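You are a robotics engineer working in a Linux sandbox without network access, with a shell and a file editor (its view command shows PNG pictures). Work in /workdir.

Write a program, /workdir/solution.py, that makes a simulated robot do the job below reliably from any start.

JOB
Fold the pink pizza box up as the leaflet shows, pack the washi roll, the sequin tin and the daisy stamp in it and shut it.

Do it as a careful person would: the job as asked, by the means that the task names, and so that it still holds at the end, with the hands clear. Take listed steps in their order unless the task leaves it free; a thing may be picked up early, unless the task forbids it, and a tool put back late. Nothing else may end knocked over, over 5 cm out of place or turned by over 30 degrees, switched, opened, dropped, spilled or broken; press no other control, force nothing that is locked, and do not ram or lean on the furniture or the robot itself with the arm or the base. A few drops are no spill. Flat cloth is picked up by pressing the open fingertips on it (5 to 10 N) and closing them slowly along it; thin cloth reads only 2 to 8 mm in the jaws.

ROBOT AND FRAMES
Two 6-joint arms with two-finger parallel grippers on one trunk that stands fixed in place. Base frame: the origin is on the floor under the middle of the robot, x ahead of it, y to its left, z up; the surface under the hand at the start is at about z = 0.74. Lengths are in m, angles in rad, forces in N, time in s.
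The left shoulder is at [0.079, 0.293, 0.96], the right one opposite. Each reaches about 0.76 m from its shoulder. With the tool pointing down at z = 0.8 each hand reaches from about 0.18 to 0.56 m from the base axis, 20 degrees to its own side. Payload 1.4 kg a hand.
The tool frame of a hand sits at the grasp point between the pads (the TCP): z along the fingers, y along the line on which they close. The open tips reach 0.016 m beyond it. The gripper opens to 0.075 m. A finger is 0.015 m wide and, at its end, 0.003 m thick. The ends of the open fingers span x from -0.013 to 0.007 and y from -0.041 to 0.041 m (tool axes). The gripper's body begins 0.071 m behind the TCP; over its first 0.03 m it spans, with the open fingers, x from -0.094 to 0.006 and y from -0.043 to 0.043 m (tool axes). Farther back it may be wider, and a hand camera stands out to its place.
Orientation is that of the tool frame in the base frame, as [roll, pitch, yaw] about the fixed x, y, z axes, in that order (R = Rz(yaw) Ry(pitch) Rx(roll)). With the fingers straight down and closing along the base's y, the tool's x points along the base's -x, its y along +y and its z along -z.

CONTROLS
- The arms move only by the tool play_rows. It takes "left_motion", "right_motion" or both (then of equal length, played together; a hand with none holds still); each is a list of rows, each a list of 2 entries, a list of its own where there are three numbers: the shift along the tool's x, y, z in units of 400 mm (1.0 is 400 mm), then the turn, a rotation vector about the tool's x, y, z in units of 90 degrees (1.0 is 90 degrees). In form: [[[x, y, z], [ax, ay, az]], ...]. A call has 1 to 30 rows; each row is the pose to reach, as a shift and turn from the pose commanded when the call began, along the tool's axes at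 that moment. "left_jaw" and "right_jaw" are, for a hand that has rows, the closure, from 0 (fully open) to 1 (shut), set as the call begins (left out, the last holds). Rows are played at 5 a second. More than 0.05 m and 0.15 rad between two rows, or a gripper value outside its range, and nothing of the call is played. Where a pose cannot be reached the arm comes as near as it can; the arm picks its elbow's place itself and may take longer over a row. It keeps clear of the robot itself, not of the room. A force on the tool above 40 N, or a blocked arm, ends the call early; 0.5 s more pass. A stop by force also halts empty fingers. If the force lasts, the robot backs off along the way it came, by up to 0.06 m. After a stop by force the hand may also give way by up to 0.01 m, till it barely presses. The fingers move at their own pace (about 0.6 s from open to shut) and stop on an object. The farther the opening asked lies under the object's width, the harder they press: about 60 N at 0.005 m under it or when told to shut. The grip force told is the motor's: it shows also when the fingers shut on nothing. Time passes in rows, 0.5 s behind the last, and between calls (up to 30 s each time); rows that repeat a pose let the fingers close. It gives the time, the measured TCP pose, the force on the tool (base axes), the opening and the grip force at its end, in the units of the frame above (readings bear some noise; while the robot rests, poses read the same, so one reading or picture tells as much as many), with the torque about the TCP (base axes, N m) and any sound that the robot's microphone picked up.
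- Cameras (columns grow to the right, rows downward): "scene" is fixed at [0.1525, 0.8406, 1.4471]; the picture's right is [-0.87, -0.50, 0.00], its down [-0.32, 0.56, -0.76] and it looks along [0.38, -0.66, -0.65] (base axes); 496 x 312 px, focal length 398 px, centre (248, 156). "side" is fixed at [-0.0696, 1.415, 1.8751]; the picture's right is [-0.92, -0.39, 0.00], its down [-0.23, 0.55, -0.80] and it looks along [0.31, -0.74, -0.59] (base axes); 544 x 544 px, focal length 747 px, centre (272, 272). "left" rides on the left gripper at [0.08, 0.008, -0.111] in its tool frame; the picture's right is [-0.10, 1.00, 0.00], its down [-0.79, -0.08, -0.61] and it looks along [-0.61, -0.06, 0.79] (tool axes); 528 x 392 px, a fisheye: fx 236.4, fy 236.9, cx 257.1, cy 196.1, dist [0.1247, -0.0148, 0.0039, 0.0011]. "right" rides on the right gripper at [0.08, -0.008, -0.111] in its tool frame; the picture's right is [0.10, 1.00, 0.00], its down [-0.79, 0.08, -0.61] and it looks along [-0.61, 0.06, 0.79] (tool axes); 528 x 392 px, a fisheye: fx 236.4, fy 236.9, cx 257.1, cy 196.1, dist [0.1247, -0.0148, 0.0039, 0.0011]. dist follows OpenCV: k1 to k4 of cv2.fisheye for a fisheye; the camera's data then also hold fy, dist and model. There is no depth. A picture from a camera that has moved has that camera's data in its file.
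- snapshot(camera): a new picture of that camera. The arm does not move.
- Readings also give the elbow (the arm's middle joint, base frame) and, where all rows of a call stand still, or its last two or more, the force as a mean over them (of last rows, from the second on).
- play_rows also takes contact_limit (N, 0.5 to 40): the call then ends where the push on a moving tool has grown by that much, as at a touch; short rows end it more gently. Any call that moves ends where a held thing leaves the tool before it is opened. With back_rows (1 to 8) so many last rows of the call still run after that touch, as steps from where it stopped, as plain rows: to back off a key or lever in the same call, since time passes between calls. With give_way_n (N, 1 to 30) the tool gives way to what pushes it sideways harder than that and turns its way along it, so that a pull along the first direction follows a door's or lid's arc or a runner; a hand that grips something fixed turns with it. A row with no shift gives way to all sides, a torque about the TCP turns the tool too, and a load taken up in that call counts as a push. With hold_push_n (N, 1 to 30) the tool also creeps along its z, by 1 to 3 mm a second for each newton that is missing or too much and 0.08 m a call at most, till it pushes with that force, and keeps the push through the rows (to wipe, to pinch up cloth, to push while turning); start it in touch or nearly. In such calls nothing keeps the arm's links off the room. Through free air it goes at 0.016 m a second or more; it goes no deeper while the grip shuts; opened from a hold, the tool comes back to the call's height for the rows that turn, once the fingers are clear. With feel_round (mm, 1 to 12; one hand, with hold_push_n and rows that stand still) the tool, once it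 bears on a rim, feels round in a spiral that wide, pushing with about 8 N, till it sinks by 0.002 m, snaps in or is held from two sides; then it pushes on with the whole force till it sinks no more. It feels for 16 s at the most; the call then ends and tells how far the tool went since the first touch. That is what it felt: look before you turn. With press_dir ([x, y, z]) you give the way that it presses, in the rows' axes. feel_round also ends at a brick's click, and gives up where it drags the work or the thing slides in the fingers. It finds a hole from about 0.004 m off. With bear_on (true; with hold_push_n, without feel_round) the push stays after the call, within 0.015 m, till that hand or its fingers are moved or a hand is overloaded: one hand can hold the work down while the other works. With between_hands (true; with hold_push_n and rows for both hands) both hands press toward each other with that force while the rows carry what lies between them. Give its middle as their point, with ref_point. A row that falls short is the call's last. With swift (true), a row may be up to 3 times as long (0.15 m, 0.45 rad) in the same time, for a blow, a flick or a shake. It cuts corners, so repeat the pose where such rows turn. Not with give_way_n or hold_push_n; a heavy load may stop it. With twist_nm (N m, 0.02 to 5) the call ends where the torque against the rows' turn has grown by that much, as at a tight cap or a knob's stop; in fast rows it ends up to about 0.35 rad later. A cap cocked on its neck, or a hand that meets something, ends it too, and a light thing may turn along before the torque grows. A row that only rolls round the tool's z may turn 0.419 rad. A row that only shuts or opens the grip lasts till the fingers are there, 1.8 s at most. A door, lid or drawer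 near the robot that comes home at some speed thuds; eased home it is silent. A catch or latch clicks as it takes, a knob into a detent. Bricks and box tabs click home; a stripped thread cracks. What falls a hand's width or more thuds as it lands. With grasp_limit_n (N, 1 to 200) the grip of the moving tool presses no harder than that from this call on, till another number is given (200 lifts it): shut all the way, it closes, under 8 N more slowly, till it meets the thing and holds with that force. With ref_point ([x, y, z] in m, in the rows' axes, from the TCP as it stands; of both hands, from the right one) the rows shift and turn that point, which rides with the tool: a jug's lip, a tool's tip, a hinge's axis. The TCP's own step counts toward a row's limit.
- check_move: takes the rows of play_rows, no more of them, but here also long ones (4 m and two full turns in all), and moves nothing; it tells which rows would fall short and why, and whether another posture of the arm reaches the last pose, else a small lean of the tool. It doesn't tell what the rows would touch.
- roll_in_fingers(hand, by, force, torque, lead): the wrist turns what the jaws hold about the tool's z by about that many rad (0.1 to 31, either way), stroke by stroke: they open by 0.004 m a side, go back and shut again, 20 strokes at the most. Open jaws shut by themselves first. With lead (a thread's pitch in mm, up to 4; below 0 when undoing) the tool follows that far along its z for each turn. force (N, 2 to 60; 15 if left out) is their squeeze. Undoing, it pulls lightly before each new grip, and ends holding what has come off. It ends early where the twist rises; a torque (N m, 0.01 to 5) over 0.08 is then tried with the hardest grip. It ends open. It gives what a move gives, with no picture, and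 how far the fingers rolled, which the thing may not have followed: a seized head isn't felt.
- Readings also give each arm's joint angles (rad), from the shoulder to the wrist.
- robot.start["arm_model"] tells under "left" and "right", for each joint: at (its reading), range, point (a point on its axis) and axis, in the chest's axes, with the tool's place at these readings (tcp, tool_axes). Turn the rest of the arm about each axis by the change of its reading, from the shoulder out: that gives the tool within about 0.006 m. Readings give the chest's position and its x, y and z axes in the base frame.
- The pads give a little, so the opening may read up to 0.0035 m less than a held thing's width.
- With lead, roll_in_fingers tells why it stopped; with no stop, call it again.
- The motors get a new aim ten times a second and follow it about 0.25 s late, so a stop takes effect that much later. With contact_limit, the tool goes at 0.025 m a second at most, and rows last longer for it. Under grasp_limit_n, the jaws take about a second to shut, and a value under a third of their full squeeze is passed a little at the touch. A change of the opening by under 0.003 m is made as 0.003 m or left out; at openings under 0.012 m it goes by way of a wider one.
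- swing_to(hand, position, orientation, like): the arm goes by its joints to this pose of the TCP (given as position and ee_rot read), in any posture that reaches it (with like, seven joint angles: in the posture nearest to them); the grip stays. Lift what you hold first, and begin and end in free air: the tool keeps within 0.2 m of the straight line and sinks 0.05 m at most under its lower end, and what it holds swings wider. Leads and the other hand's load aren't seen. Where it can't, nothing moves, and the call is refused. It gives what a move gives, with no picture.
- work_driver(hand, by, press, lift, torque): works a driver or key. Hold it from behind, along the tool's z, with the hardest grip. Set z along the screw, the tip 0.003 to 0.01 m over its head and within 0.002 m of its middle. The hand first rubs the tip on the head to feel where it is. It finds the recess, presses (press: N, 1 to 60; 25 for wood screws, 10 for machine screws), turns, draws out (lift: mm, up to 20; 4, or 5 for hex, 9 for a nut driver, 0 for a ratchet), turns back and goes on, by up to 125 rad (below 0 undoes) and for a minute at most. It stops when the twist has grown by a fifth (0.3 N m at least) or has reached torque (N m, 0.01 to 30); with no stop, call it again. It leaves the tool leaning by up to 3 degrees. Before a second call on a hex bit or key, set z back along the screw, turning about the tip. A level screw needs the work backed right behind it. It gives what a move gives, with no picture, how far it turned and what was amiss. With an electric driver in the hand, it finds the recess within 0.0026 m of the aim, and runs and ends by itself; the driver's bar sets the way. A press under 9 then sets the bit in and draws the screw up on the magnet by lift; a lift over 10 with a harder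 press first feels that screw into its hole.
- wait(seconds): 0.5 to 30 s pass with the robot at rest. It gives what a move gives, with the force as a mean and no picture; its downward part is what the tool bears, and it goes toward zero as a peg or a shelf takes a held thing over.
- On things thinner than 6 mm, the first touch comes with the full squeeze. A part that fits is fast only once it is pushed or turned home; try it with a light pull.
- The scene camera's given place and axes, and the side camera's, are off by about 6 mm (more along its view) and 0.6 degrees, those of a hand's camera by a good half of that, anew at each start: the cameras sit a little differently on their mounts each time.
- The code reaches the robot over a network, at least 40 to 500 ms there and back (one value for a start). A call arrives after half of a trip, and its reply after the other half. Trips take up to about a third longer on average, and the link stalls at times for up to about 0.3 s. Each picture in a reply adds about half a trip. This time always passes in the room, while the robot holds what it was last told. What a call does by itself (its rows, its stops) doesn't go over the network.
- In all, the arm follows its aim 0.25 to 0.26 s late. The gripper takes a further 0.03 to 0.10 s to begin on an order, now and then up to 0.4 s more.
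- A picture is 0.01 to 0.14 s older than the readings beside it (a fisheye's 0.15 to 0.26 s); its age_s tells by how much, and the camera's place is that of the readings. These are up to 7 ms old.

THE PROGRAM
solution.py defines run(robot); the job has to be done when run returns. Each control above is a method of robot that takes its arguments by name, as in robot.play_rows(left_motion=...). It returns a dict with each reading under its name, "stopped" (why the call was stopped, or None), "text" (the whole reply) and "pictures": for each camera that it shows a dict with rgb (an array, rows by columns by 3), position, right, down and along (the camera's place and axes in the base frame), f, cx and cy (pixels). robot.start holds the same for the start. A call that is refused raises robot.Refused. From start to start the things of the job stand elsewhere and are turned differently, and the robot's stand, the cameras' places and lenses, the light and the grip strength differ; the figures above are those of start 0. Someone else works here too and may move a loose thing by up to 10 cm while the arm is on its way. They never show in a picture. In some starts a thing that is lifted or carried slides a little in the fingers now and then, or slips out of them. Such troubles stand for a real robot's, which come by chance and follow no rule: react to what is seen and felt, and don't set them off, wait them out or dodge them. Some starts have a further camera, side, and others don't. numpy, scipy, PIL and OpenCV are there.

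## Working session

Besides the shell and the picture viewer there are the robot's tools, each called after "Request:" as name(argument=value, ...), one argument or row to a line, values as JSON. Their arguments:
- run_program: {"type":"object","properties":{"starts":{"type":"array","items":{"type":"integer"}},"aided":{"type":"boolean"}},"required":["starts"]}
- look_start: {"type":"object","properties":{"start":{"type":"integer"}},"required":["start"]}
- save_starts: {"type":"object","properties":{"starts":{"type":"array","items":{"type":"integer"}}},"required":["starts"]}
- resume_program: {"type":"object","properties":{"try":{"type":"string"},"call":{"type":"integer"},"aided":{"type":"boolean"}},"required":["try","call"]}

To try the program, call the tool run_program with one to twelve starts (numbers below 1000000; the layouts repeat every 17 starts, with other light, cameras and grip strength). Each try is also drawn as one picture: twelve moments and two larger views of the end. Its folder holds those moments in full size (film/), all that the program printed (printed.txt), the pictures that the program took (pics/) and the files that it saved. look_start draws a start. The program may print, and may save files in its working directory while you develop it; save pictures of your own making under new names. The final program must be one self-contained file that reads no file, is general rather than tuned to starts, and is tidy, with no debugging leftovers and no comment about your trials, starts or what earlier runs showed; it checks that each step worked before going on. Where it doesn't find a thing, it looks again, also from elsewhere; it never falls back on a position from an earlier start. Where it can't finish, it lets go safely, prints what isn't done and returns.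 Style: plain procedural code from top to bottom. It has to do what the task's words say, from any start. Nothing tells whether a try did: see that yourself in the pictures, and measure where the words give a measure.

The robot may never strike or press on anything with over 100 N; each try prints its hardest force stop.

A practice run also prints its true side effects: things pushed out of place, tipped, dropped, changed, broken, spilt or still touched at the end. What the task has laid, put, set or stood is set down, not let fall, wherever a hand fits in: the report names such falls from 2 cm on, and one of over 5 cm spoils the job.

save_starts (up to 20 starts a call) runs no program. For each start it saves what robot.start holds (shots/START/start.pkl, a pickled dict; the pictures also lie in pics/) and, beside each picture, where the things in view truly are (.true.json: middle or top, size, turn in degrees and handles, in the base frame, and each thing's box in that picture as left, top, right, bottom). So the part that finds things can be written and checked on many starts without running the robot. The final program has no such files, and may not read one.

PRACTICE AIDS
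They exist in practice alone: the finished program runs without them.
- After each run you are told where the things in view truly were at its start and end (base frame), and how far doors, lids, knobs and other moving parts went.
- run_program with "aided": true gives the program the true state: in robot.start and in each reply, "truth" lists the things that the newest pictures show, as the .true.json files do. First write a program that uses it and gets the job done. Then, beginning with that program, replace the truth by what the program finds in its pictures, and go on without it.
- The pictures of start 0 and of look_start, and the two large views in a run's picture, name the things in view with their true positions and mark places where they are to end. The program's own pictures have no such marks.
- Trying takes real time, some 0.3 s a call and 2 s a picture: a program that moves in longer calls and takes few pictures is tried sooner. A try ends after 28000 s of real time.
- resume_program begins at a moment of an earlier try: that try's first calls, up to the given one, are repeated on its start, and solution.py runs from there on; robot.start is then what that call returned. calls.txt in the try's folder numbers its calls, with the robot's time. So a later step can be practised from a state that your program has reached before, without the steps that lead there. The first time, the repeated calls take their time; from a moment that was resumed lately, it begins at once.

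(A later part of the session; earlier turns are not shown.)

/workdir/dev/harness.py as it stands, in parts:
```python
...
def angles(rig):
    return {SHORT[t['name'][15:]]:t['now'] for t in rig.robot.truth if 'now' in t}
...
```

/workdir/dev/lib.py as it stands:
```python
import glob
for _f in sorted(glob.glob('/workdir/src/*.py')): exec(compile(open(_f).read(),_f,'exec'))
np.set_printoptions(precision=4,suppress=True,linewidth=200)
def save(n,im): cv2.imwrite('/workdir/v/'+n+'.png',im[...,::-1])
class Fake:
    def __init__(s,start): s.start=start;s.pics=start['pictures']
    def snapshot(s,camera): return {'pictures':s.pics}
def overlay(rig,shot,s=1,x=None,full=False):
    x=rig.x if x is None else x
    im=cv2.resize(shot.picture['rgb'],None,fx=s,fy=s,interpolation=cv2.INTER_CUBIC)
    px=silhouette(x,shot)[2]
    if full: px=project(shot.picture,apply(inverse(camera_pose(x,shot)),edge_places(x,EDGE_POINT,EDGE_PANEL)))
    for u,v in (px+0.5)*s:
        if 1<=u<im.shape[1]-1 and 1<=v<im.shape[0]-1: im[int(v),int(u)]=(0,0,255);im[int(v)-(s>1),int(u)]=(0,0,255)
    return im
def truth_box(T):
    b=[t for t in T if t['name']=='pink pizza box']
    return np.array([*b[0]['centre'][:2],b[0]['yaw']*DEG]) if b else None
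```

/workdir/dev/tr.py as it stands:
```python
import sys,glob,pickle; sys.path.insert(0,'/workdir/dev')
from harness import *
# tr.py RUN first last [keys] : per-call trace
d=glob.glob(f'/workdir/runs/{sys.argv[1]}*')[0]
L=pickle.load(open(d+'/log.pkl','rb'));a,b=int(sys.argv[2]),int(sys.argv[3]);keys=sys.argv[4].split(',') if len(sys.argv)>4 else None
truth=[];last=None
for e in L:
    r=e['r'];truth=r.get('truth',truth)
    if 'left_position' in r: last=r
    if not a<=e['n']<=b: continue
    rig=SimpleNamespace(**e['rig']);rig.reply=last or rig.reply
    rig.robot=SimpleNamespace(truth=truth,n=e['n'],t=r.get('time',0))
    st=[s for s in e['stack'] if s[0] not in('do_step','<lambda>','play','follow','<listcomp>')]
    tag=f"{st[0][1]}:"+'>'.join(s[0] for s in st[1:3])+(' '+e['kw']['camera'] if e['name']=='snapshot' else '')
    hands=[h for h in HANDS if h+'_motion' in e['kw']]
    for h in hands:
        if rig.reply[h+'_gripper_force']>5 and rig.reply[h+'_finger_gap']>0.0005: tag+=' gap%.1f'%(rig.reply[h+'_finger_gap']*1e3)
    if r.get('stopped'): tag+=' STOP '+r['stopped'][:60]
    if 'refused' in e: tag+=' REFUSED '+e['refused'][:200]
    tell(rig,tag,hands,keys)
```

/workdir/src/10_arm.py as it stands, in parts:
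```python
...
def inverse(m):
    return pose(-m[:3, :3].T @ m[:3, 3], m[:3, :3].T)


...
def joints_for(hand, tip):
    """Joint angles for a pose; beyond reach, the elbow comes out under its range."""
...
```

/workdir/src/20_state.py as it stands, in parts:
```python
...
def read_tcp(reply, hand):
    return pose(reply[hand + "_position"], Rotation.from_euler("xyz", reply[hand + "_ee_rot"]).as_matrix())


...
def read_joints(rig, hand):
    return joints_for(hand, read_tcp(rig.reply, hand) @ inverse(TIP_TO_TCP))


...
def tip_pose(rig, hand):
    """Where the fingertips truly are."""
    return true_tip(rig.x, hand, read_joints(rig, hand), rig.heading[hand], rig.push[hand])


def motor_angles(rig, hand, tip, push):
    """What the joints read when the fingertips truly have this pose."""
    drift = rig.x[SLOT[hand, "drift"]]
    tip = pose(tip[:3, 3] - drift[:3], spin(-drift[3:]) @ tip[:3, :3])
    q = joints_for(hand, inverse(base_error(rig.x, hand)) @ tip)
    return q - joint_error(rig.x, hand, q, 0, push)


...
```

```bash
cd /workdir && cat dev/harness.py; cat > dev/ord.py <<'E'
import sys,glob,pickle; sys.path.insert(0,'/workdir/dev')
from harness import *
d=glob.glob(f'/workdir/runs/{sys.argv[1]}*')[0]
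L=pickle.load(open(d+'/log.pkl','rb'));a,b=int(sys.argv[2]),int(sys.argv[3]);h=sys.argv[4]
for e,f in zip(L,L[1:]):
    if a<=e['n']<=b and h+'_position' in e['r']:
        o=f['rig']['ordered'][h];m=read_tcp(e['r'],h)
        print(e['n'],e['stack'][-3][0] if len(e['stack'])>2 else '',h+'_motion' in e['kw'],'ord',np.round(o[:3,3]*1e3),'meas-ord',np.round((m[:3,3]-o[:3,3])*1e3,1),'dq',np.round(joints_for(h,m@inverse(TIP_TO_TCP))-joints_for(h,o@inverse(TIP_TO_TCP)),3),'q',np.round(joints_for(h,m@inverse(TIP_TO_TCP)),2),e['r'][h+'_wrist_force'])
E
python3 dev/ord.py 087_start7 268 319 right | cut -c1-220
```

```text
import sys,pickle,time,os,traceback
import lib
from lib import *
SHORT={'left side':'Ls','right side':'Rs','left front ear':'Lfe','right front ear':'Rfe','left back ear':'Lbe','right back ear':'Rbe','front wall':'fw','wall top':'top','inner wall':'in','back wall':'bw','lid':'lid','left lid wing':'Lw','right lid wing':'Rw','lid flap':'flap'}
class Spy:
    def __init__(s,robot): s.r=robot;s.start=robot.start;s.Refused=robot.Refused;s.n=0;s.log=[];s.truth=robot.start.get('truth',[]);s.rig=None;s.t=robot.start['time']
    def __getattr__(s,name):
        def f(**kw):
            s.n+=1
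            r=getattr(s.r,name)(**kw)
            if 'truth' in r: s.truth=r['truth']
            s.t=r.get('time',s.t)
            odd=[k+': '+str(r[k])[:150] for k in r if not k.startswith(('left_','right_','chest','left joints','right joints')) and k not in ('time','text','pictures','truth','taken') and r[k] is not None]
            if odd: print('   [%d]'%s.n,odd)
            s.log.append(dict(n=s.n,name=name,kw=kw,r={k:v for k,v in r.items() if k!='text'},rig=packrig(s.rig) if s.rig else None))
            return r
        return f
def packrig(rig):
    import copy
    return {k:copy.deepcopy(v) for k,v in vars(rig).items() if k!='robot'}
def angles(rig):
    return {SHORT[t['name'][15:]]:t['now'] for t in rig.robot.truth if 'now' in t}
def tell(rig,tag='',hands=(),keys=None):
    a=angles(rig);b=[t for t in rig.robot.truth if t['name']=='pink pizza box']
    s=f"[{rig.robot.n} {rig.robot.t:.0f}s] {tag} "+' '.join(f'{k}={a[k]:.0f}' for k in SHORT.values() if k in a and (abs(a[k])>0.9 if keys is None else k in keys))
    if b: s+=f" box {b[0]['centre'][0]*1e3:.0f},{b[0]['centre'][1]*1e3:.0f},{b[0]['yaw']:.0f}"+(f" tilt {b[0]['tilt']}" if b[0]['tilt'] else '')
    B=inverse(box_pose(rig.x))
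    if b:
        e=rig.x[SLOT['box']]-truth_box(rig.robot.truth);s+=f" est{e[0]*1e3:+.0f}{e[1]*1e3:+.0f}{((e[2]/DEG+180)%360-180):+.0f}"
    if b and getattr(rig,'things',None):
        TB=inverse(pose((*b[0]['centre'][:2],TABLE),turn(Z,b[0]['yaw']*DEG)))
        for t in rig.robot.truth:
            if t['name'] in rig.things and (keys is None or t['name'][0]+t['name'][1] in keys):
                p=apply(TB,t['centre'])*1e3;e=(rig.things[t['name']][:2]-t['centre'][:2])*1e3
                s+=f" {t['name'][:2]}({p[0]:.0f},{p[1]:.0f},{p[2]:.0f}"+(f" tilt{t['tilt']}" if t.get('tilt') else '')+(f" e{e[0]:+.0f}{e[1]:+.0f}" if abs(e).max()<30 else '')+")"
    for h in hands:
        p=(B@tip_pose(rig,h))[:3,3]*1e3;e=p-(B@rig.aim[h])[:3,3]*1e3
        s+=f" |{h[0]} at {p[0]:.0f},{p[1]:.0f},{p[2]:.1f} err {e[0]:.1f},{e[1]:.1f},{e[2]:.1f} F {np.round(B[:3,:3]@rig.reply[h+'_wrist_force']).astype(int)}"
    print(s)
def mark(rig,name):
    d=packrig(rig);d['n']=rig.robot.n
    pickle.dump(d,open(f'mark_{name}.pkl','wb'));print(f'MARK {name} call {rig.robot.n}')
def begin(robot,resume=None):
    spy=Spy(robot)
    if resume:
        d=pickle.load(open('/workdir/runs/%s/mark_%s.pkl'%resume,'rb'));spy.n=d.pop('n')
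        rig=SimpleNamespace(robot=spy,**d)
        if not hasattr(rig,'push'): rig.push={'left':np.zeros(3),'right':-Z*8}
        if not hasattr(rig,'shapes'): rig.shapes=[]
        k=ENDS[-1]-len(rig.x);rig.x=np.pad(rig.x,(0,k));rig.cov=np.pad(rig.cov,(0,k))
        if 'left_position' in robot.start: rig.reply=robot.start
    else: rig=new_rig(spy)
    spy.rig=rig
    return rig
def finish(rig): pickle.dump(rig.robot.log,open('log.pkl','wb'))
def tz(rig,name):
    t=[t for t in rig.robot.truth if t['name']=='pink pizza box '+name]
    return round((t[0]['centre'][2]-TABLE)*1e3) if t else None
268 bend True ord [488.  96. 758.] meas-ord [-4.1 -2.8 -7. ] dq [ 0.006 -0.011  0.047 -0.014  0.019  0.005] q [0.76 1.48 0.31 1.   1.68 0.21] [2.3, 1.9, -0.1]
269 travel False ord [488.  96. 758.] meas-ord [15.3 15.7 24. ] dq [ 0.005 -0.048  0.026 -0.079  0.014  0.002] q [0.76 1.44 0.29 0.94 1.68 0.21] [2.6, 1.6, 4.6]
271 bend True ord [506. 108. 791.] meas-ord [-1.  -0.8 -5.4] dq [ 0.007 -0.022  0.063 -0.036  0.023 -0.013] q [0.73 1.42 0.32 0.93 1.59 0.24] [0.4, -0.3, -0.4]
272 travel False ord [506. 108. 791.] meas-ord [-0.6  0.7  3.4] dq [ 0.007 -0.028  0.044 -0.019  0.015 -0.014] q [0.73 1.41 0.3  0.95 1.58 0.24] [-2.1, -1.0, 0.1]
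273 go False ord [506. 108. 791.] meas-ord [0.  0.8 4.5] dq [ 0.006 -0.015  0.013 -0.004  0.016 -0.014] q [0.73 1.42 0.27 0.96 1.58 0.24] [-1.2, -1.5, 0.9]
274 bend True ord [475.  92. 743.] meas-ord [13.   5.4 17.1] dq [-0.011 -0.019 -0.02  -0.019 -0.003  0.008] q [0.77 1.5  0.24 1.03 1.7  0.22] [2.2, -0.5, 3.2]
275 sweep False ord [475.  92. 743.] meas-ord [22.1 13.7 37. ] dq [-0.01  -0.051 -0.021 -0.044 -0.     0.01 ] q [0.77 1.46 0.24 1.   1.7  0.22] [0.7, -1.3, 5.5]
276 sweep False ord [475.  92. 743.] meas-ord [21.3 13.1 36.7] dq [-0.01  -0.075  0.03  -0.067  0.     0.008] q [0.77 1.44 0.29 0.98 1.7  0.22] [0.2, -1.1, 5.0]
277 do_step False ord [475.  92. 743.] meas-ord [20.5 12.7 36.3] dq [-0.009 -0.05  -0.022 -0.036  0.001  0.008] q [0.77 1.46 0.24 1.01 1.7  0.22] [0.8, -0.7, 6.1]
278 sweep False ord [475.  92. 743.] meas-ord [19.  11.8 36.5] dq [-0.007 -0.078  0.034 -0.058  0.006  0.005] q [0.77 1.44 0.29 0.99 1.71 0.21] [-1.0, -0.7, 6.1]
279 go False ord [475.  92. 743.] meas-ord [19.  11.8 36.5] dq [-0.006 -0.068  0.013 -0.047  0.008  0.005] q [0.77 1.45 0.27 1.   1.71 0.21] [-0.3, -1.3, 6.3]
280 travel False ord [475.  92. 743.] meas-ord [18.8 11.8 36.4] dq [-0.006 -0.087  0.053 -0.068  0.011  0.006] q [0.77 1.43 0.31 0.98 1.71 0.22] [-1.0, -1.6, 6.6]
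282 travel False ord [475.  92. 743.] meas-ord [18.8 11.9 36.3] dq [-0.005 -0.051 -0.02  -0.03   0.012  0.005] q [0.77 1.46 0.24 1.02 1.72 0.21] [-1.4, -1.1, 6.3]
283 bend True ord [515. 101. 746.] meas-ord [ 6.8  3.3 20.5] dq [-0.003 -0.023 -0.022  0.009 -0.009 -0.012] q [0.56 1.56 0.24 0.82 1.04 0.36] [-1.7, -0.4, 1.7]
284 travel False ord [515. 101. 746.] meas-ord [ 8.7  5.6 22.8] dq [-0.003 -0.037  0.004 -0.02  -0.015 -0.003] q [0.56 1.54 0.26 0.79 1.03 0.36] [0.4, -0.5, 3.4]
287 travel False ord [515. 101. 746.] meas-ord [ 8.8  6.1 22.7] dq [-0.003 -0.048  0.028 -0.036 -0.016  0.002] q [0.56 1.53 0.29 0.77 1.03 0.37] [-0.3, 0.1, 2.6]
288 travel False ord [515. 101. 746.] meas-ord [ 8.8  6.2 22.7] dq [-0.003 -0.048  0.03  -0.038 -0.018  0.002] q [0.56 1.53 0.29 0.77 1.03 0.37] [0.2, -1.3, 3.6]
289 go False ord [515. 101. 746.] meas-ord [ 8.8  6.3 22.7] dq [-0.003 -0.044  0.022 -0.034 -0.017  0.002] q [0.56 1.54 0.28 0.78 1.03 0.37] [-0.6, -0.3, 2.6]
290 set_jaw False ord [515. 101. 746.] meas-ord [ 8.9  6.4 22.6] dq [-0.003 -0.024 -0.02  -0.013 -0.017  0.002] q [0.56 1.56 0.24 0.8  1.03 0.37] [0.5, -0.1, 3.6]
291 bend True ord [497. 118. 787.] meas-ord [-0.1 -0.1 -5.9] dq [-0.006 -0.002  0.03  -0.024 -0.017  0.02 ] q [0.71 1.45 0.29 0.93 1.43 0.27] [2.3, 1.6, -0.9]
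292 bend True ord [483. 117. 771.] meas-ord [7.4 6.6 8.1] dq [-0.009 -0.049  0.082 -0.078 -0.023  0.03 ] q [0.75 1.42 0.34 0.91 1.53 0.27] [0.3, -0.4, 1.7]
293 fold_left_wing False ord [483. 117. 771.] meas-ord [6.8 6.7 8.2] dq [-0.006 -0.049  0.08  -0.075 -0.017  0.03 ] q [0.75 1.42 0.34 0.91 1.54 0.27] [0.0, 0.5, 0.4]
294 bend True ord [483. 117. 771.] meas-ord [6.4 7.1 8.3] dq [-0.004 -0.036  0.052 -0.059 -0.013  0.025] q [0.75 1.43 0.31 0.93 1.54 0.26] [1.1, 0.4, 1.0]
295 bear False ord [483. 117. 771.] meas-ord [6.4 7.1 8.3] dq [-0.004 -0.036  0.052 -0.059 -0.013  0.025] q [0.75 1.43 0.31 0.93 1.54 0.26] [0.7, 0.9, 1.3]
296 set_jaw False ord [483. 117. 771.] meas-ord [6.1 7.3 8.2] dq [-0.003 -0.027  0.034 -0.049 -0.013  0.019] q [0.75 1.44 0.29 0.94 1.54 0.26] [0.5, 1.3, 1.7]
297 go False ord [483. 117. 771.] meas-ord [6.  7.3 8.3] dq [-0.003 -0.016  0.012 -0.037 -0.013  0.016] q [0.75 1.45 0.27 0.95 1.54 0.26] [1.7, 0.4, 1.9]
298 travel False ord [483. 117. 771.] meas-ord [5.5 6.9 8.1] dq [-0.002 -0.041  0.062 -0.062 -0.013  0.01 ] q [0.75 1.43 0.32 0.93 1.54 0.25] [0.7, 1.2, 1.5]
301 travel False ord [483. 117. 771.] meas-ord [5.4 6.8 8.1] dq [-0.002 -0.041  0.063 -0.062 -0.011  0.01 ] q [0.75 1.43 0.32 0.93 1.54 0.25] [0.6, 0.3, 0.3]
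302 bend True ord [456. 146. 791.] meas-ord [ 7.2 -0.3  8.4] dq [-0.006 -0.026  0.026 -0.024  0.014  0.007] q [ 0.82  1.41  0.29  0.98  1.48 -0.21] [-2.7, -4.2, 2.3]
303 travel False ord [456. 146. 791.] meas-ord [ 5.2 -2.3  7.2] dq [-0.006 -0.025  0.025 -0.012  0.014  0.007] q [ 0.82  1.41  0.28  0.99  1.48 -0.21] [-0.8, -1.9, 0.6]
308 travel False ord [456. 146. 791.] meas-ord [ 4.4 -1.1  7.1] dq [-0.003 -0.045  0.067 -0.037  0.013  0.007] q [ 0.83  1.39  0.33  0.97  1.48 -0.21] [-1.1, -1.4, 0.3]
309 go False ord [456. 146. 791.] meas-ord [ 4.4 -1.   7. ] dq [-0.003 -0.041  0.059 -0.033  0.013  0.005] q [ 0.83  1.39  0.32  0.97  1.47 -0.21] [-1.1, -0.6, 1.0]
310 set_jaw False ord [456. 146. 791.] meas-ord [ 4.3 -0.9  6.9] dq [-0.003 -0.041  0.06  -0.034  0.013  0.005] q [ 0.83  1.39  0.32  0.97  1.47 -0.21] [-1.3, -1.2, 0.7]
311 set_jaw False ord [456. 146. 791.] meas-ord [ 4.2 -0.9  6.8] dq [-0.003 -0.045  0.068 -0.038  0.013  0.005] q [ 0.83  1.39  0.33  0.97  1.47 -0.21] [-1.2, -0.7, 0.5]
312 go False ord [456. 146. 791.] meas-ord [ 4.2 -0.8  6.7] dq [-0.003 -0.042  0.063 -0.035  0.013  0.005] q [ 0.83  1.39  0.32  0.97  1.47 -0.21] [-0.8, -0.9, 0.6]
313 set_jaw True ord [459. 153. 810.] meas-ord [ 4.1 -4.   3.4] dq [-0.007  0.041 -0.097  0.058  0.012  0.006] q [ 0.83  1.4   0.24  1.01  1.47 -0.22] [-1.2, -1.0, 0.6]
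314 go True ord [455. 123. 842.] meas-ord [ -5.2  -1.4 -15.4] dq [ 0.006  0.029 -0.005  0.008  0.008  0.008] q [ 0.81  1.13  0.71  0.86  1.46 -0.23] [6.6, 7.3, 1.1]
315 go False ord [455. 123. 842.] meas-ord [ -5.1  -1.4 -15. ] dq [0.006 0.026 0.001 0.004 0.007 0.007] q [ 0.81  1.13  0.71  0.86  1.46 -0.23] [6.6, 7.1, 0.0]
316 travel False ord [455. 123. 842.] meas-ord [ -4.9  -1.8 -14.6] dq [0.005 0.024 0.002 0.004 0.008 0.008] q [ 0.81  1.13  0.72  0.86  1.46 -0.23] [6.0, 6.3, -0.3]
317 do_step False ord [455. 123. 842.] meas-ord [ -4.8  -1.8 -14.6] dq [0.005 0.025 0.001 0.005 0.008 0.008] q [ 0.81  1.13  0.71  0.86  1.46 -0.23] [5.6, 6.6, -0.6]
318 go True ord [451.  89. 870.] meas-ord [ 3.4  2.3 -4.8] dq [ 0.002  0.022 -0.022 -0.003  0.012  0.009] q [ 0.77  0.96  0.89  0.84  1.45 -0.26] [3.4, 4.1, -0.2]
319 travel True ord [ 299. -282.  939.] meas-ord [0.6 3.6 5.8] dq [ 0.008 -0.01  -0.015  0.014 -0.009 -0.003] q [0.12 0.12 1.85 1.23 1.63 0.05] [-0.1, 0.9, 1.8]
```

```bash
cd /workdir && cat > dev/dbg1.py <<'E'
import sys,glob,pickle; sys.path.insert(0,'/workdir/dev')
from harness import *
d=glob.glob(f'/workdir/runs/{sys.argv[1]}*')[0]
L=pickle.load(open(d+'/log.pkl','rb'));h=sys.argv[3]
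np.set_printoptions(suppress=True,linewidth=200)
for n in map(int,sys.argv[2].split(',')):
    e=L[n-1-(L[0]['n']-1)];assert e['n']==n
    rig=SimpleNamespace(**e['rig'])
    if h+'_position' in e['r']: rig.reply=e['r']
    a=rig.aim[h]
    print(n,'aim',np.round(a[:3,3]*1e3),'plain',np.round(joints_for(h,a),3),'motor',np.round(motor_angles(rig,h,a,rig.push[h]),3),'head',np.round(rig.heading[h],1),'push',rig.push[h])
    print('    read',np.round(read_joints(rig,h),3),np.round(rig.reply[h+'_joint angles'],3),'tip',np.round(tip_pose(rig,h)[:3,3]*1e3))
    print('    zero',np.round(rig.x[SLOT[h,'zero']],3),'base',np.round(rig.x[SLOT[h,'base']],3),'drift',np.round(rig.x[SLOT[h,'drift']],3),'sag',np.round(rig.x[SLOT[h,'sag']],4))
E
python3 dev/dbg1.py 087_start7 268,274,283,291,294,298,302,308 right
```

```text
268 aim [500. 114. 769.] plain [0.76  1.258 0.653 0.744 1.634 0.214] motor [0.767 1.459 0.231 1.003 1.677 0.223] head [-1.  1. -1.  1. -1. -1.] push [0. 0. 0.]
    read [0.763 1.477 0.307 1.003 1.681 0.213] [0.763 1.478 0.    0.304 1.005 1.681 0.213] tip [486.  99. 735.]
    zero [-0.007 -0.005 -0.    -0.052 -0.048 -0.009] base [-0.009 -0.007 -0.001  0.004 -0.011 -0.002] drift [-0.  0. -0. -0.  0. -0.] sag [0.001  0.0012 0.0015 0.0068 0.0169 0.0049]
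274 aim [504. 118. 769.] plain [0.762 1.332 0.503 0.822 1.647 0.216] motor [0.769 1.486 0.179 1.031 1.689 0.224] head [ 1.  1. -1.  1.  1. -1.] push [0. 0. 0.]
    read [0.769 1.496 0.24  1.026 1.701 0.218] [0.768 1.489 0.    0.253 1.019 1.7   0.216] tip [492. 101. 744.]
    zero [-0.007 -0.006  0.    -0.052 -0.048 -0.008] base [-0.009 -0.007 -0.001  0.003 -0.011 -0.002] drift [-0.  0. -0. -0.  0. -0.] sag [0.001  0.0012 0.0015 0.0067 0.0169 0.0049]
283 aim [523. 119. 766.] plain [0.561 1.363 0.61  0.581 1.015 0.34 ] motor [0.572 1.551 0.214 0.825 1.058 0.352] head [-1.  1. -1. -1. -1.  1.] push [0. 0. 0.]
    read [0.56  1.557 0.238 0.82  1.035 0.355] [0.56  1.555 0.    0.241 0.817 1.035 0.354] tip [519. 113. 758.]
    zero [-0.007 -0.006  0.    -0.052 -0.048 -0.008] base [-0.009 -0.007 -0.001  0.003 -0.011 -0.002] drift [-0.  0. -0. -0.  0. -0.] sag [0.001  0.0012 0.0015 0.0067 0.0169 0.0049]
291 aim [497. 130. 770.] plain [0.738 1.278 0.627 0.722 1.496 0.245] motor [0.746 1.472 0.22  0.973 1.538 0.254] head [ 1.  -0.1 -1.   1.   1.  -1. ] push [0. 0. 0.]
    read [0.707 1.447 0.29  0.932 1.433 0.274] [0.707 1.447 0.    0.291 0.932 1.433 0.274] tip [499. 124. 768.]
    zero [-0.007 -0.006  0.    -0.052 -0.048 -0.008] base [-0.009 -0.007 -0.001  0.003 -0.011 -0.002] drift [-0.  0. -0. -0.  0. -0.] sag [0.001  0.0012 0.0015 0.0067 0.0169 0.0049]
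294 aim [497. 130. 770.] plain [0.738 1.278 0.627 0.722 1.496 0.245] motor [0.746 1.472 0.22  0.973 1.538 0.254] head [ 1.  -0.1 -1.   1.   1.  -1. ] push [0. 0. 0.]
    read [0.752 1.433 0.312 0.928 1.54  0.264] [0.752 1.431 0.    0.318 0.925 1.539 0.264] tip [493. 129. 766.]
    zero [-0.007 -0.006  0.    -0.052 -0.048 -0.008] base [-0.009 -0.007 -0.001  0.003 -0.011 -0.002] drift [-0.  0. -0. -0.  0. -0.] sag [0.001  0.0012 0.0015 0.0067 0.0169 0.0049]
298 aim [497. 130. 770.] plain [0.738 1.278 0.627 0.722 1.496 0.245] motor [0.746 1.472 0.22  0.973 1.538 0.254] head [ 1.  -0.1 -1.   1.   1.  -1. ] push [0. 0. 0.]
    read [0.753 1.428 0.322 0.926 1.539 0.25 ] [0.754 1.429 0.    0.318 0.927 1.539 0.251] tip [492. 129. 766.]
    zero [-0.007 -0.006  0.    -0.052 -0.048 -0.008] base [-0.009 -0.007 -0.001  0.003 -0.011 -0.002] drift [-0.  0. -0. -0.  0. -0.] sag [0.001  0.0012 0.0015 0.0067 0.0169 0.0049]
302 aim [460. 146. 769.] plain [ 0.813  1.246  0.674  0.75   1.435 -0.213] motor [ 0.82   1.458  0.234  1.019  1.476 -0.203] head [ 1. -1.  1. -1. -1. -1.] push [0. 0. 0.]
    read [ 0.824  1.406  0.286  0.981  1.476 -0.211] [ 0.824  1.396  0.     0.307  0.969  1.477 -0.211] tip [465. 151. 785.]
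    zero [-0.008 -0.001 -0.004 -0.051 -0.05  -0.009] base [-0.009 -0.007 -0.001  0.001 -0.012 -0.002] drift [-0.001 -0.     0.001  0.001 -0.     0.001] sag [0.001  0.0009 0.0014 0.007  0.0165 0.0049]
308 aim [460. 146. 769.] plain [ 0.813  1.246  0.674  0.75   1.435 -0.213] motor [ 0.817  1.466  0.218  1.029  1.476 -0.204] head [ 1. -1.  1. -1. -1. -1.] push [0. 0. 0.]
    read [ 0.827  1.387  0.327  0.968  1.475 -0.211] [ 0.827  1.405  0.     0.29   0.988  1.477 -0.211] tip [458. 149. 783.]
    zero [-0.008  0.007 -0.015 -0.048 -0.048 -0.012] base [-0.011 -0.008 -0.001  0.002 -0.009 -0.002] drift [-0.002 -0.001  0.001  0.002 -0.001  0.001] sag [0.001  0.0008 0.0011 0.0075 0.0153 0.0049]
```

```bash
cd /workdir && cat dev/meet.py | head -60; cat > dev/reach.py <<'E'
import sys,glob,pickle; sys.path.insert(0,'/workdir/dev')
from harness import *
from collections import defaultdict
T=defaultdict(list)
for d in sorted(sum([glob.glob(f'/workdir/runs/{a}*') for a in sys.argv[1:]],[])):
    try:L=pickle.load(open(d+'/log.pkl','rb'))
    except Exception: continue
    for e in L:
        for h in HANDS:
            if h+'_motion' in e['kw']:
                rig=SimpleNamespace(**e['rig']);a=rig.aim[h]
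                q=joints_for(h,a);m=motor_angles(rig,h,a,rig.push[h])
                st=[s for s in e['stack'] if s[0] not in('do_step','<lambda>','play','follow','<listcomp>')]
                key=(h,'>'.join(s[0] for s in st[:3]))
                room=np.minimum(m-JOINT_RANGE[:,0],JOINT_RANGE[:,1]-m);room[2]=9
                T[key].append((q[2],m[2],room.min(),room.argmin()))
for k,v in T.items():
    v=np.array(v)
    if v[:,0].min()<0.8 or v[:,2].min()<0.06: print(k,len(v),'plain elbow %.2f motor %.2f | other room %.2f (j%d)'%(v[:,0].min(),v[:,1].min(),v[:,2].min(),v[v[:,2].argmin(),3]))
E
python3 dev/reach.py 087
```

```text
import sys,glob,pickle; sys.path.insert(0,'/workdir/dev')
from harness import *
MB=np.array([[0, 72, 5, 22, 44], [0, 145, 12, 44, 35], [0, 207, 6, 64, 45], [0, 249, -2, 60, 46], [1, 76, -5, -77, 27], [1, 3, 11, -76, 41], [1, 32, 2, -46, 33], [1, 73, -2, -42, 24], [2, 4, 4, -25, 27], [3, -2, -23, -20, 24], [3, -36, -10, -51, 37], [3, -10, 45, -85, 25], [3, -16, -36, -70, 32], [3, -74, 33, -77, 21], [3, -78, -41, -77, 26], [3, -62, 7, -120, 36], [3, 22, 9, -121, 13], [3, 79, 18, -141, 26]],float)
FR=MB[:,0].astype(int)
def mballs(h,t):
    p,r,_=links(h,joints_for(h,t));F=np.array([pose(p[2],r[2]),pose(p[3],r[3]),pose(p[4],r[4]),t])[FR]
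    return np.einsum('bij,bj->bi',F[:,:3,:3],MB[:,1:4]*MM*[1,HANDS[h],1])+F[:,:3,3]
def meet(L,R,full=False):
    a,b=mballs('left',L),mballs('right',R)
    D=np.linalg.norm(a[:,None]-b,axis=2)-(MB[:,4][:,None]+MB[:,4])*MM+np.outer(FR==3,FR==3)
    i,j=np.unravel_index(D.argmin(),D.shape)
    return (D.min(),int(i),int(j),unit(b[j]-a[i])) if full else D.min()
if __name__=='__main__':
    best={}
    for d in sum((sorted(glob.glob(f'/workdir/runs/{a}*/log.pkl')) for a in sys.argv[1:]),[]):
        for e in pickle.load(open(d,'rb')):
            if e['name']!='play_rows' or any(s[0]=='withdraw' for s in e['stack']): continue
            o=e['rig']['ordered'];kw=e['kw'];n=max(len(kw.get(h+'_motion',())) for h in HANDS)
            st=[s for s in e['stack'] if s[0] not in('do_step','play','follow','<listcomp>')]
            key=tuple(st[:3] if st[0][0]=='<lambda>' else st[:2])
            for k in sorted({*range(0,n,2),n-1}):
                t={h:o[h]@(pose(np.array(kw[h+'_motion'][k][0])*0.4,spin(np.array(kw[h+'_motion'][k][1])*np.pi/2)) if h+'_motion' in kw else np.eye(4))@inverse(TIP_TO_TCP) for h in HANDS}
                g,i,j,u=meet(t['left'],t['right'],True)
                b=best.setdefault(key,{})
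                if g<b.get(d,(1,))[0]: b[d]=(g,e['n'],k,n,i,j,u)
    for key,b in best.items():
        d=min(b,key=lambda d:b[d][0]);g,c,k,n,i,j,u=b[d]
        if g<0.03: print(' '.join(f'{n[:14]}:{l}' for n,l in key),'|',' '.join('%.0f'%(v[0]*1e3) for v in b.values()),'|',d.split('/')[-2][-7:],c,f'row {k}/{n} balls',i,j,np.round(u,1))
('left', 'fold_left_side>slide_to>slide_once') 105 plain elbow 0.79 motor 0.81 | other room 0.59 (j3)
('right', 'fold_left_side>slide_to>slide_once') 105 plain elbow 0.29 motor 0.36 | other room 0.62 (j1)
('right', 'fold_right_side>bend') 12 plain elbow 0.48 motor 0.19 | other room 0.07 (j3)
('right', 'fold_ear>hold_down>travel') 24 plain elbow 0.70 motor 0.45 | other room 0.63 (j1)
('right', 'fold_ear>hold_down>go') 24 plain elbow 0.71 motor 0.47 | other room 0.61 (j1)
('right', 'fold_ear>hold_down>bear') 24 plain elbow 0.71 motor 0.47 | other room 0.61 (j1)
('right', 'fold_ear>lift_off>bear') 24 plain elbow 0.71 motor 0.47 | other room 0.61 (j1)
('right', 'fold_ear>lift_off>go') 24 plain elbow 0.55 motor 0.20 | other room 0.64 (j1)
('left', 'withdraw>go') 18 plain elbow 0.90 motor 0.96 | other room 0.03 (j3)
('right', 'withdraw>set_jaw') 9 plain elbow 0.71 motor 0.28 | other room 0.31 (j3)
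('right', 'withdraw>go') 18 plain elbow 0.76 motor 0.48 | other room 0.04 (j3)
('right', 'raise_back_wall>bend') 15 plain elbow 0.49 motor 0.18 | other room 0.50 (j3)
('left', 'fold_left_wing>fold_on_lid>travel') 5 plain elbow 1.38 motor 1.31 | other room 0.03 (j3)
('right', 'fold_left_wing>fold_on_lid>bend') 20 plain elbow 0.57 motor 0.21 | other room 0.50 (j1)
('left', 'fold_left_wing>fold_on_lid>look_at_lid') 10 plain elbow 1.38 motor 1.31 | other room 0.02 (j3)
('left', 'fold_right_wing>fold_on_lid>travel') 7 plain elbow 1.38 motor 1.31 | other room 0.03 (j3)
('right', 'fold_right_wing>fold_on_lid>bend') 18 plain elbow 0.67 motor 0.23 | other room 0.51 (j3)
('left', 'fold_right_wing>fold_on_lid>look_at_lid') 10 plain elbow 1.38 motor 1.31 | other room 0.02 (j3)
('left', 'fold_flap>fold_on_lid>travel') 4 plain elbow 1.38 motor 1.31 | other room 0.03 (j3)
('left', 'fold_flap>fold_on_lid>look_at_lid') 8 plain elbow 1.38 motor 1.31 | other room 0.02 (j3)
('left', 'pack>look_for>travel') 27 plain elbow 1.55 motor 1.49 | other room -0.01 (j3)
('right', 'pack>travel') 12 plain elbow 0.68 motor 0.57 | other room 0.36 (j3)
('right', 'pack>set_down>travel') 12 plain elbow 0.72 motor 0.62 | other room 0.42 (j3)
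('right', 'pack>set_down>go') 12 plain elbow 0.68 motor 0.57 | other room 0.37 (j3)
('left', 'shut_lid>swing_lid_over>travel') 4 plain elbow 1.11 motor 1.03 | other room -0.08 (j3)
('right', 'fold_right_wing>fold_on_lid>hold_front') 4 plain elbow 0.29 motor 0.14 | other room 0.36 (j3)
```

```bash
cd /workdir && cat > dev/rollstat.py <<'E'
import sys,glob,pickle; sys.path.insert(0,'/workdir/dev')
from harness import *
for d in sorted(sum([glob.glob(f'/workdir/runs/{a}*') for a in sys.argv[1:]],[])):
    try:L=pickle.load(open(d+'/log.pkl','rb'))
    except Exception: continue
    s='';truth=[]
    for e in L:
        r=e['r'];truth=r.get('truth',truth)
        names=[x[0] for x in e['stack']]
        if ('roll_over' in names or 'roll_inner_wall' in names) and ('bear' in names or 'set_jaw' in names) and 'hold_down' not in names and 'lift_off' not in names and 'take_by_side' not in names and 'let_go' not in names and 'right_position' in r:
            rig=SimpleNamespace(**e['rig']);rig.reply=r;rig.robot=SimpleNamespace(truth=truth)
            h='right' if 'right_motion' in e['kw'] else 'left'
            a=angles(rig)
            s+=f" {h[0]}{-rig.push[h][2]:.0f}N:z{(tip_pose(rig,h)[2,3]-TABLE)*1e3:.0f},t{a.get('top',0):.0f}"+(f",g{r[h+'_gripper_force']:.0f}" if 'set_jaw' in names else '')+('*' if r.get('heard') else '')+('STOP' if r.get('stopped') else '')
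    if s: print(d.split('/')[-1],s)
E
python3 dev/rollstat.py 07 08
```

```text
070_start0  r-0N:z25,t70,g61 r-0N:z24,t71,g5 r3N:z19,t68,g37 r3N:z16,t71,g2 r3N:z14,t70,g33 r3N:z7,t70,g0 r3N:z7,t73,g60 r-0N:z7,t73 r-0N:z7,t75,g0 r-0N:z18,t80,g60 r-0N:z18,t79,g0 r3N:z8,t80,g60 r3N:z7,t80,g0 r3N:z8,t80,g60 r3N:z7,t80,g0 r3N:z7,t81,g60 r-0N:z7,t81 r-0N:z7,t80,g0 r-0N:z23,t81,g60 r-0N:z23,t81,g0 r3N:z8,t81,g60 r3N:z8,t81,g0 r3N:z8,t82,g60 r3N:z7,t81,g0 r3N:z7,t82,g61 r-0N:z7,t82 r-0N:z7,t82,g0
070_start2  r-0N:z22,t71,g50 r-0N:z22,t73,g4 r3N:z20,t73,g50 r3N:z6,t77,g0 r3N:z6,t78,g50 r3N:z7,t78,g0 r3N:z6,t80,g50* r-0N:z6,t80 r-0N:z7,t79,g0
072_start0  r-0N:z20,t91 r-0N:z19,t74,g6
073_start0  r-0N:z28,t74,g60 r-0N:z27,t74,g16 r14N:z24,t75 r17N:z24,t80* r-0N:z22,t80 r-0N:z22,t79,g0
074_start0  r-0N:z26,t71,g59 r-0N:z26,t71,g15 r14N:z24,t73 r17N:z17,t81* r-0N:z14,t81 r-0N:z14,t80,g0 l8N:z54,t82 l16N:z53,t90
080_start1  r-0N:z31,t72,g58 r-0N:z28,t72,g15 r14N:z26,t73 r17N:z25,t80* r-0N:z25,t80 r-0N:z24,t80,g0 l8N:z56,t80 l16N:z56,t80
080_start14  r-0N:z29,t70,g58 r-0N:z28,t72,g15 r14N:z23,t79 r17N:z23,t80* r-0N:z22,t80 r-0N:z20,t79,g0 l8N:z55,t81 l16N:z54,t89
080_start3  r-0N:z29,t71,g57 r-0N:z28,t71,g14 r14N:z27,t75 r17N:z26,t80* r-0N:z24,t80 r-0N:z22,t79,g0 l8N:z53,t80 l16N:z53,t89
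080_start4  r-0N:z28,t71,g52 r-0N:z28,t71,g13 r14N:z25,t75 r17N:z24,t80* r-0N:z23,t80 r-0N:z23,t79,g0 l8N:z52,t81 l16N:z51,t88
080_start5  r-0N:z27,t71,g51 r-0N:z26,t71,g14 r14N:z23,t75 r17N:z22,t80* r-0N:z22,t80 r-0N:z23,t79,g0 l8N:z53,t81 l16N:z53,t89
080_start9  r-0N:z54,t79,g42 r-0N:z54,t79,g42 r14N:z53,t98 r17N:z53,t98 r20N:z49,t98 r23N:z60,t96STOP r-0N:z52,t88,g37 r-0N:z52,t88,g38 r14N:z51,t95 r17N:z47,t96 r20N:z59,t90STOP
087_start1  r-0N:z29,t73,g58 r-0N:z29,t73,g15 r14N:z22,t74 r17N:z23,t76 l8N:z55,t84 l16N:z54,t89
087_start14  r-0N:z29,t71,g59 r-0N:z29,t71,g16 r14N:z28,t72 r17N:z24,t80* r-0N:z21,t80 r-0N:z21,t80,g0 l8N:z55,t80 l16N:z55,t89
087_start6  r-0N:z29,t71,g52 r-0N:z29,t71,g13 r14N:z25,t73 r17N:z24,t80* r-0N:z24,t80 r-0N:z24,t79,g0 l8N:z54,t81 l16N:z53,t89
087_start7  r-0N:z28,t71,g46 r-0N:z27,t71,g13 r14N:z27,t77 r17N:z28,t80* r-0N:z23,t80 r-0N:z23,t80,g0 l8N:z53,t80 l16N:z52,t87
087_start8  r-0N:z26,t70,g57 r-0N:z26,t70,g15 r14N:z24,t73 r17N:z24,t80* r-0N:z23,t80 r-0N:z23,t79,g0 l8N:z53,t79 l16N:z52,t87
087_start9  r-0N:z31,t71,g33 r-0N:z29,t70,g10 r14N:z26,t70 r17N:z25,t70 r20N:z19,t70 r23N:z12,t81*STOP
```

```bash
cd /workdir && python3 dev/tr.py 087_start9 281 324 fw,top,in,bw | cut -c1-230; cat dev/relook.py
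```

```text
[281 707s] 105:travel top=80 bw=-0 box 330,177,2 est+8+0+1 |l at -27,274,210.5 err -2.8,0.4,0.5 F [ 0 -1 -2] |r at -57,-374,210.3 err -1.6,0.9,0.3 F [-4 -2 -2]
[282 0s] 106:take scene top=80 bw=-0 box 330,177,2 est+8+0+1
[283 0s] 106:take side top=80 bw=-0 box 330,177,2 est+8+0+1
[284 0s] 106:take left top=80 bw=-0 box 330,177,2 est+8+0+1
[285 0s] 106:take right top=80 bw=-0 box 330,177,2 est+8+0+1
[286 720s] 194:roll_over>hold_down top=80 in=99 bw=-0 box 330,177,2 est-1+19-0 |l at 2,104,14.9 err -4.4,-0.8,-3.0 F [0 0 2]
[287 722s] 194:roll_over>hold_down top=80 in=99 bw=-0 box 330,177,2 est-1+19-0 |l at 1,104,5.1 err -4.5,-0.8,2.2 F [0 2 4]
[288 724s] 194:roll_over>hold_down top=80 in=99 bw=-0 box 330,177,2 est-1+19-0 |l at 1,104,5.2 err -4.8,-1.0,2.2 F [ 0  1 21]
[289 728s] 194:roll_over>travel fw=90 top=80 in=99 bw=-0 box 330,177,2 est-1+19-0 |r at -5,-116,53.9 err -4.8,-0.8,-2.8 F [1 1 2]
[290 730s] 194:roll_over>go fw=90 top=80 in=99 bw=-0 box 330,177,2 est-1+19-0 |r at -2,-88,54.5 err -1.6,-2.2,-2.3 F [-3 -4  0]
[291 732s] 194:roll_over fw=90 top=81 in=98 bw=-0 box 330,177,2 est-1+19-0 |r at 0,-72,35.9 err 0.3,-21.3,-9.9 F [ -3 -11   4]
[292 735s] 194:roll_over fw=90 top=81 in=98 bw=-0 box 330,177,2 est-1+19-0 |r at -14,-98,12.4 err -13.9,-46.8,-32.4 F [-3 -7  1]
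[293 742s] 194:roll_over STOP stopped in row 30 (right hand): the arm was blocked; the com fw=90 top=80 in=99 bw=52 box 394,184,80 tilt 54 est-65+12-78 |r at 93,-6,140.2 err 93.1,54.3,115.2 F [2 3 0]
[294 743s] 31:set_jaw fw=90 top=80 in=99 bw=13 box 424,177,84 tilt 13 est-95+19-82 |l at -71,78,10.6 err -1.8,-9.3,3.5 F [ 2 -1  8]
[295 745s] 34:go fw=90 top=80 in=99 bw=14 box 426,177,83 est-97+19-81 |l at -56,99,41.9 err 3.7,1.8,-2.9 F [ 0 -1 -3]
[296 746s] 31:set_jaw fw=90 top=80 in=99 bw=14 box 426,177,83 est-97+19-81 |r at 88,-13,130.4 err -3.7,-1.6,-4.2 F [-1 -2  1]
[297 748s] 34:go fw=90 top=80 in=99 bw=14 box 426,177,83 est-97+19-81 |r at 60,-23,152.3 err -4.4,-0.8,-10.2 F [ 3  6 -1]
[298 749s] 37:go fw=90 top=80 in=99 bw=14 box 426,177,83 est-97+19-81 |l at -53,130,74.4 err 5.7,3.3,-0.4 F [ 1  0 -2]
[299 753s] 39:travel fw=90 top=80 in=99 bw=14 box 426,177,83 est-97+19-81 |l at -21,255,187.6 err 0.5,-0.2,-2.4 F [0 0 2]
[300 753s] 40:reorder fw=90 top=80 in=99 bw=14 box 426,177,83 est-97+19-81
[301 754s] 37:go fw=90 top=80 in=99 bw=14 box 426,177,83 est-97+19-81 |r at 65,-51,192.7 err 0.7,1.3,0.1 F [3 5 0]
[302 761s] 39:travel top=80 in=99 bw=14 box 426,177,83 est-97+19-81 |r at -9,-463,213.4 err 33.9,11.9,23.4 F [4 1 1]
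[303 763s] 39:travel top=80 in=99 bw=14 box 426,177,83 est-97+19-81 |r at -39,-478,202.0 err 3.8,-2.8,12.0 F [0 0 2]
[304 764s] 40:reorder top=80 in=99 bw=14 box 426,177,83 est-97+19-81
[305 766s] 105:travel bw=14 box 426,177,83 est-97+19-81 |l at -24,255,210.4 err -2.2,-0.3,0.4 F [-1  0 -2] |r at -46,-393,209.1 err -5.6,1.5,-0.9 F [-4 -1 -2]
[306 0s] 106:take scene bw=14 box 426,177,83 est-97+19-81
[307 0s] 106:take side bw=14 box 426,177,83 est-97+19-81
[308 0s] 106:take left top=80 bw=14 box 426,177,83 est-97+19-81
[309 0s] 106:take right top=80 bw=14 box 426,177,83 est-97+19-81
[310 777s] 189:travel top=80 bw=14 box 426,177,83 est-26-1+0 |r at -281,43,148.1 err 0.9,5.5,-1.9 F [-4  3 -1]
[311 781s] 190:take_by_side>pinch fw=90 top=80 in=99 bw=14 box 426,177,83 est-26-1+0 |l at -84,1,69.2 err -2.3,1.1,-3.7 F [1 0 2]
[312 784s] 190:take_by_side>pinch fw=90 top=80 in=99 bw=14 box 426,177,83 est-26-1+0 |l at -77,-0,32.9 err 1.2,0.1,-0.2 F [-1  0  2]
[313 786s] 190:take_by_side>pinch gap2.1 fw=90 top=80 in=99 bw=14 box 427,176,83 tilt 3 est-27-0+0 |l at -77,-0,32.7 err 1.2,-0.2,-0.4 F [-1 -1  3]
[314 789s] 190:take_by_side>bend gap2.1 fw=90 top=80 in=99 bw=14 box 381,159,37 tilt 3 est+19+17+46 |l at -57,90,34.9 err -36.1,-46.7,-0.1 F [-2 -4 -2]
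[315 791s] 31:set_jaw fw=90 top=80 in=99 bw=15 box 381,158,37 est+19+18+46 |l at -61,84,37.5 err -4.3,-6.6,2.6 F [1 3 0]
[316 792s] 34:go fw=90 top=80 in=99 bw=15 box 381,158,37 est+19+18+46 |l at -63,87,73.4 err -3.6,-5.3,-1.4 F [ 0  0 -2]
[317 794s] 31:set_jaw fw=90 top=80 in=99 bw=15 box 381,158,37 est+19+18+46 |r at -278,43,148.4 err 1.8,1.0,-0.2 F [-3  2  1]
[318 795s] 34:go fw=90 top=80 in=99 bw=15 box 381,158,37 est+19+18+46 |r at -282,47,186.3 err 0.8,2.6,-2.1 F [-1  0 -2]
[319 796s] 37:go fw=90 top=80 in=99 bw=15 box 381,158,37 est+19+18+46 |l at -33,93,106.2 err -3.4,-3.0,1.3 F [-2 -4 -1]
[320 801s] 39:travel fw=90 top=80 in=99 bw=15 box 381,158,37 est+19+18+46 |l at 253,148,182.9 err -7.5,16.6,-7.1 F [ 3 -2  1]
[321 802s] 40:reorder fw=90 top=80 in=99 bw=15 box 381,158,37 est+19+18+46
[322 803s] 37:go fw=90 top=80 bw=15 box 381,158,37 est+19+18+46 |r at -312,44,219.1 err 0.6,2.4,0.7 F [ 0  1 -2]
[323 806s] 39:travel top=80 bw=15 box 381,158,37 est+19+18+46 |r at -464,47,189.2 err 0.0,1.0,-0.8 F [1 0 1]
[324 806s] 40:reorder top=80 bw=15 box 381,158,37 est+19+18+46
import sys,glob,pickle; sys.path.insert(0,'/workdir/dev')
from harness import *
import lib
# relook.py RUN n1,n2,.. [creases] : refit logged snapshots and draw them
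d=glob.glob(f'/workdir/runs/{sys.argv[1]}*')[0]
L={e['n']:e for e in pickle.load(open(d+'/log.pkl','rb'))};ns=[int(a) for a in sys.argv[2].split(',')]
creases=sys.argv[3].split(',') if len(sys.argv)>3 else []
rig=SimpleNamespace(**L[ns[0]]['rig'])
class R:
    def snapshot(s,camera): return [L[n]['r'] for n in ns if L[n]['kw']['camera']==camera][0]
rig.robot=R()
shots=[take(rig,L[n]['kw']['camera']) for n in ns]
def st(): return ' '.join(f'{h[:7]}={crease(rig,h):.0f}' for h in HINGES)+' '+str(rig.x[SLOT['box']]*[1e3,1e3,1/DEG])
print('before',st())
top=[overlay(rig,s) for s in shots]
for s in shots: print(s.camera,'share',fit_box(rig,s))
print(st())
for c in creases: print(c,search_crease(rig,shots,c),crease(rig,c))
if creases:
    for s in shots: print(s.camera,'share',fit_box(rig,s))
print('after',st())
bot=[overlay(rig,s) for s in shots]
H=max(i.shape[0] for i in top)
pad=lambda i:np.pad(i,((0,H-i.shape[0]),(0,0),(0,0)))
save('a',np.vstack([np.hstack([pad(i) for i in r]) for r in (top,bot)]))
```

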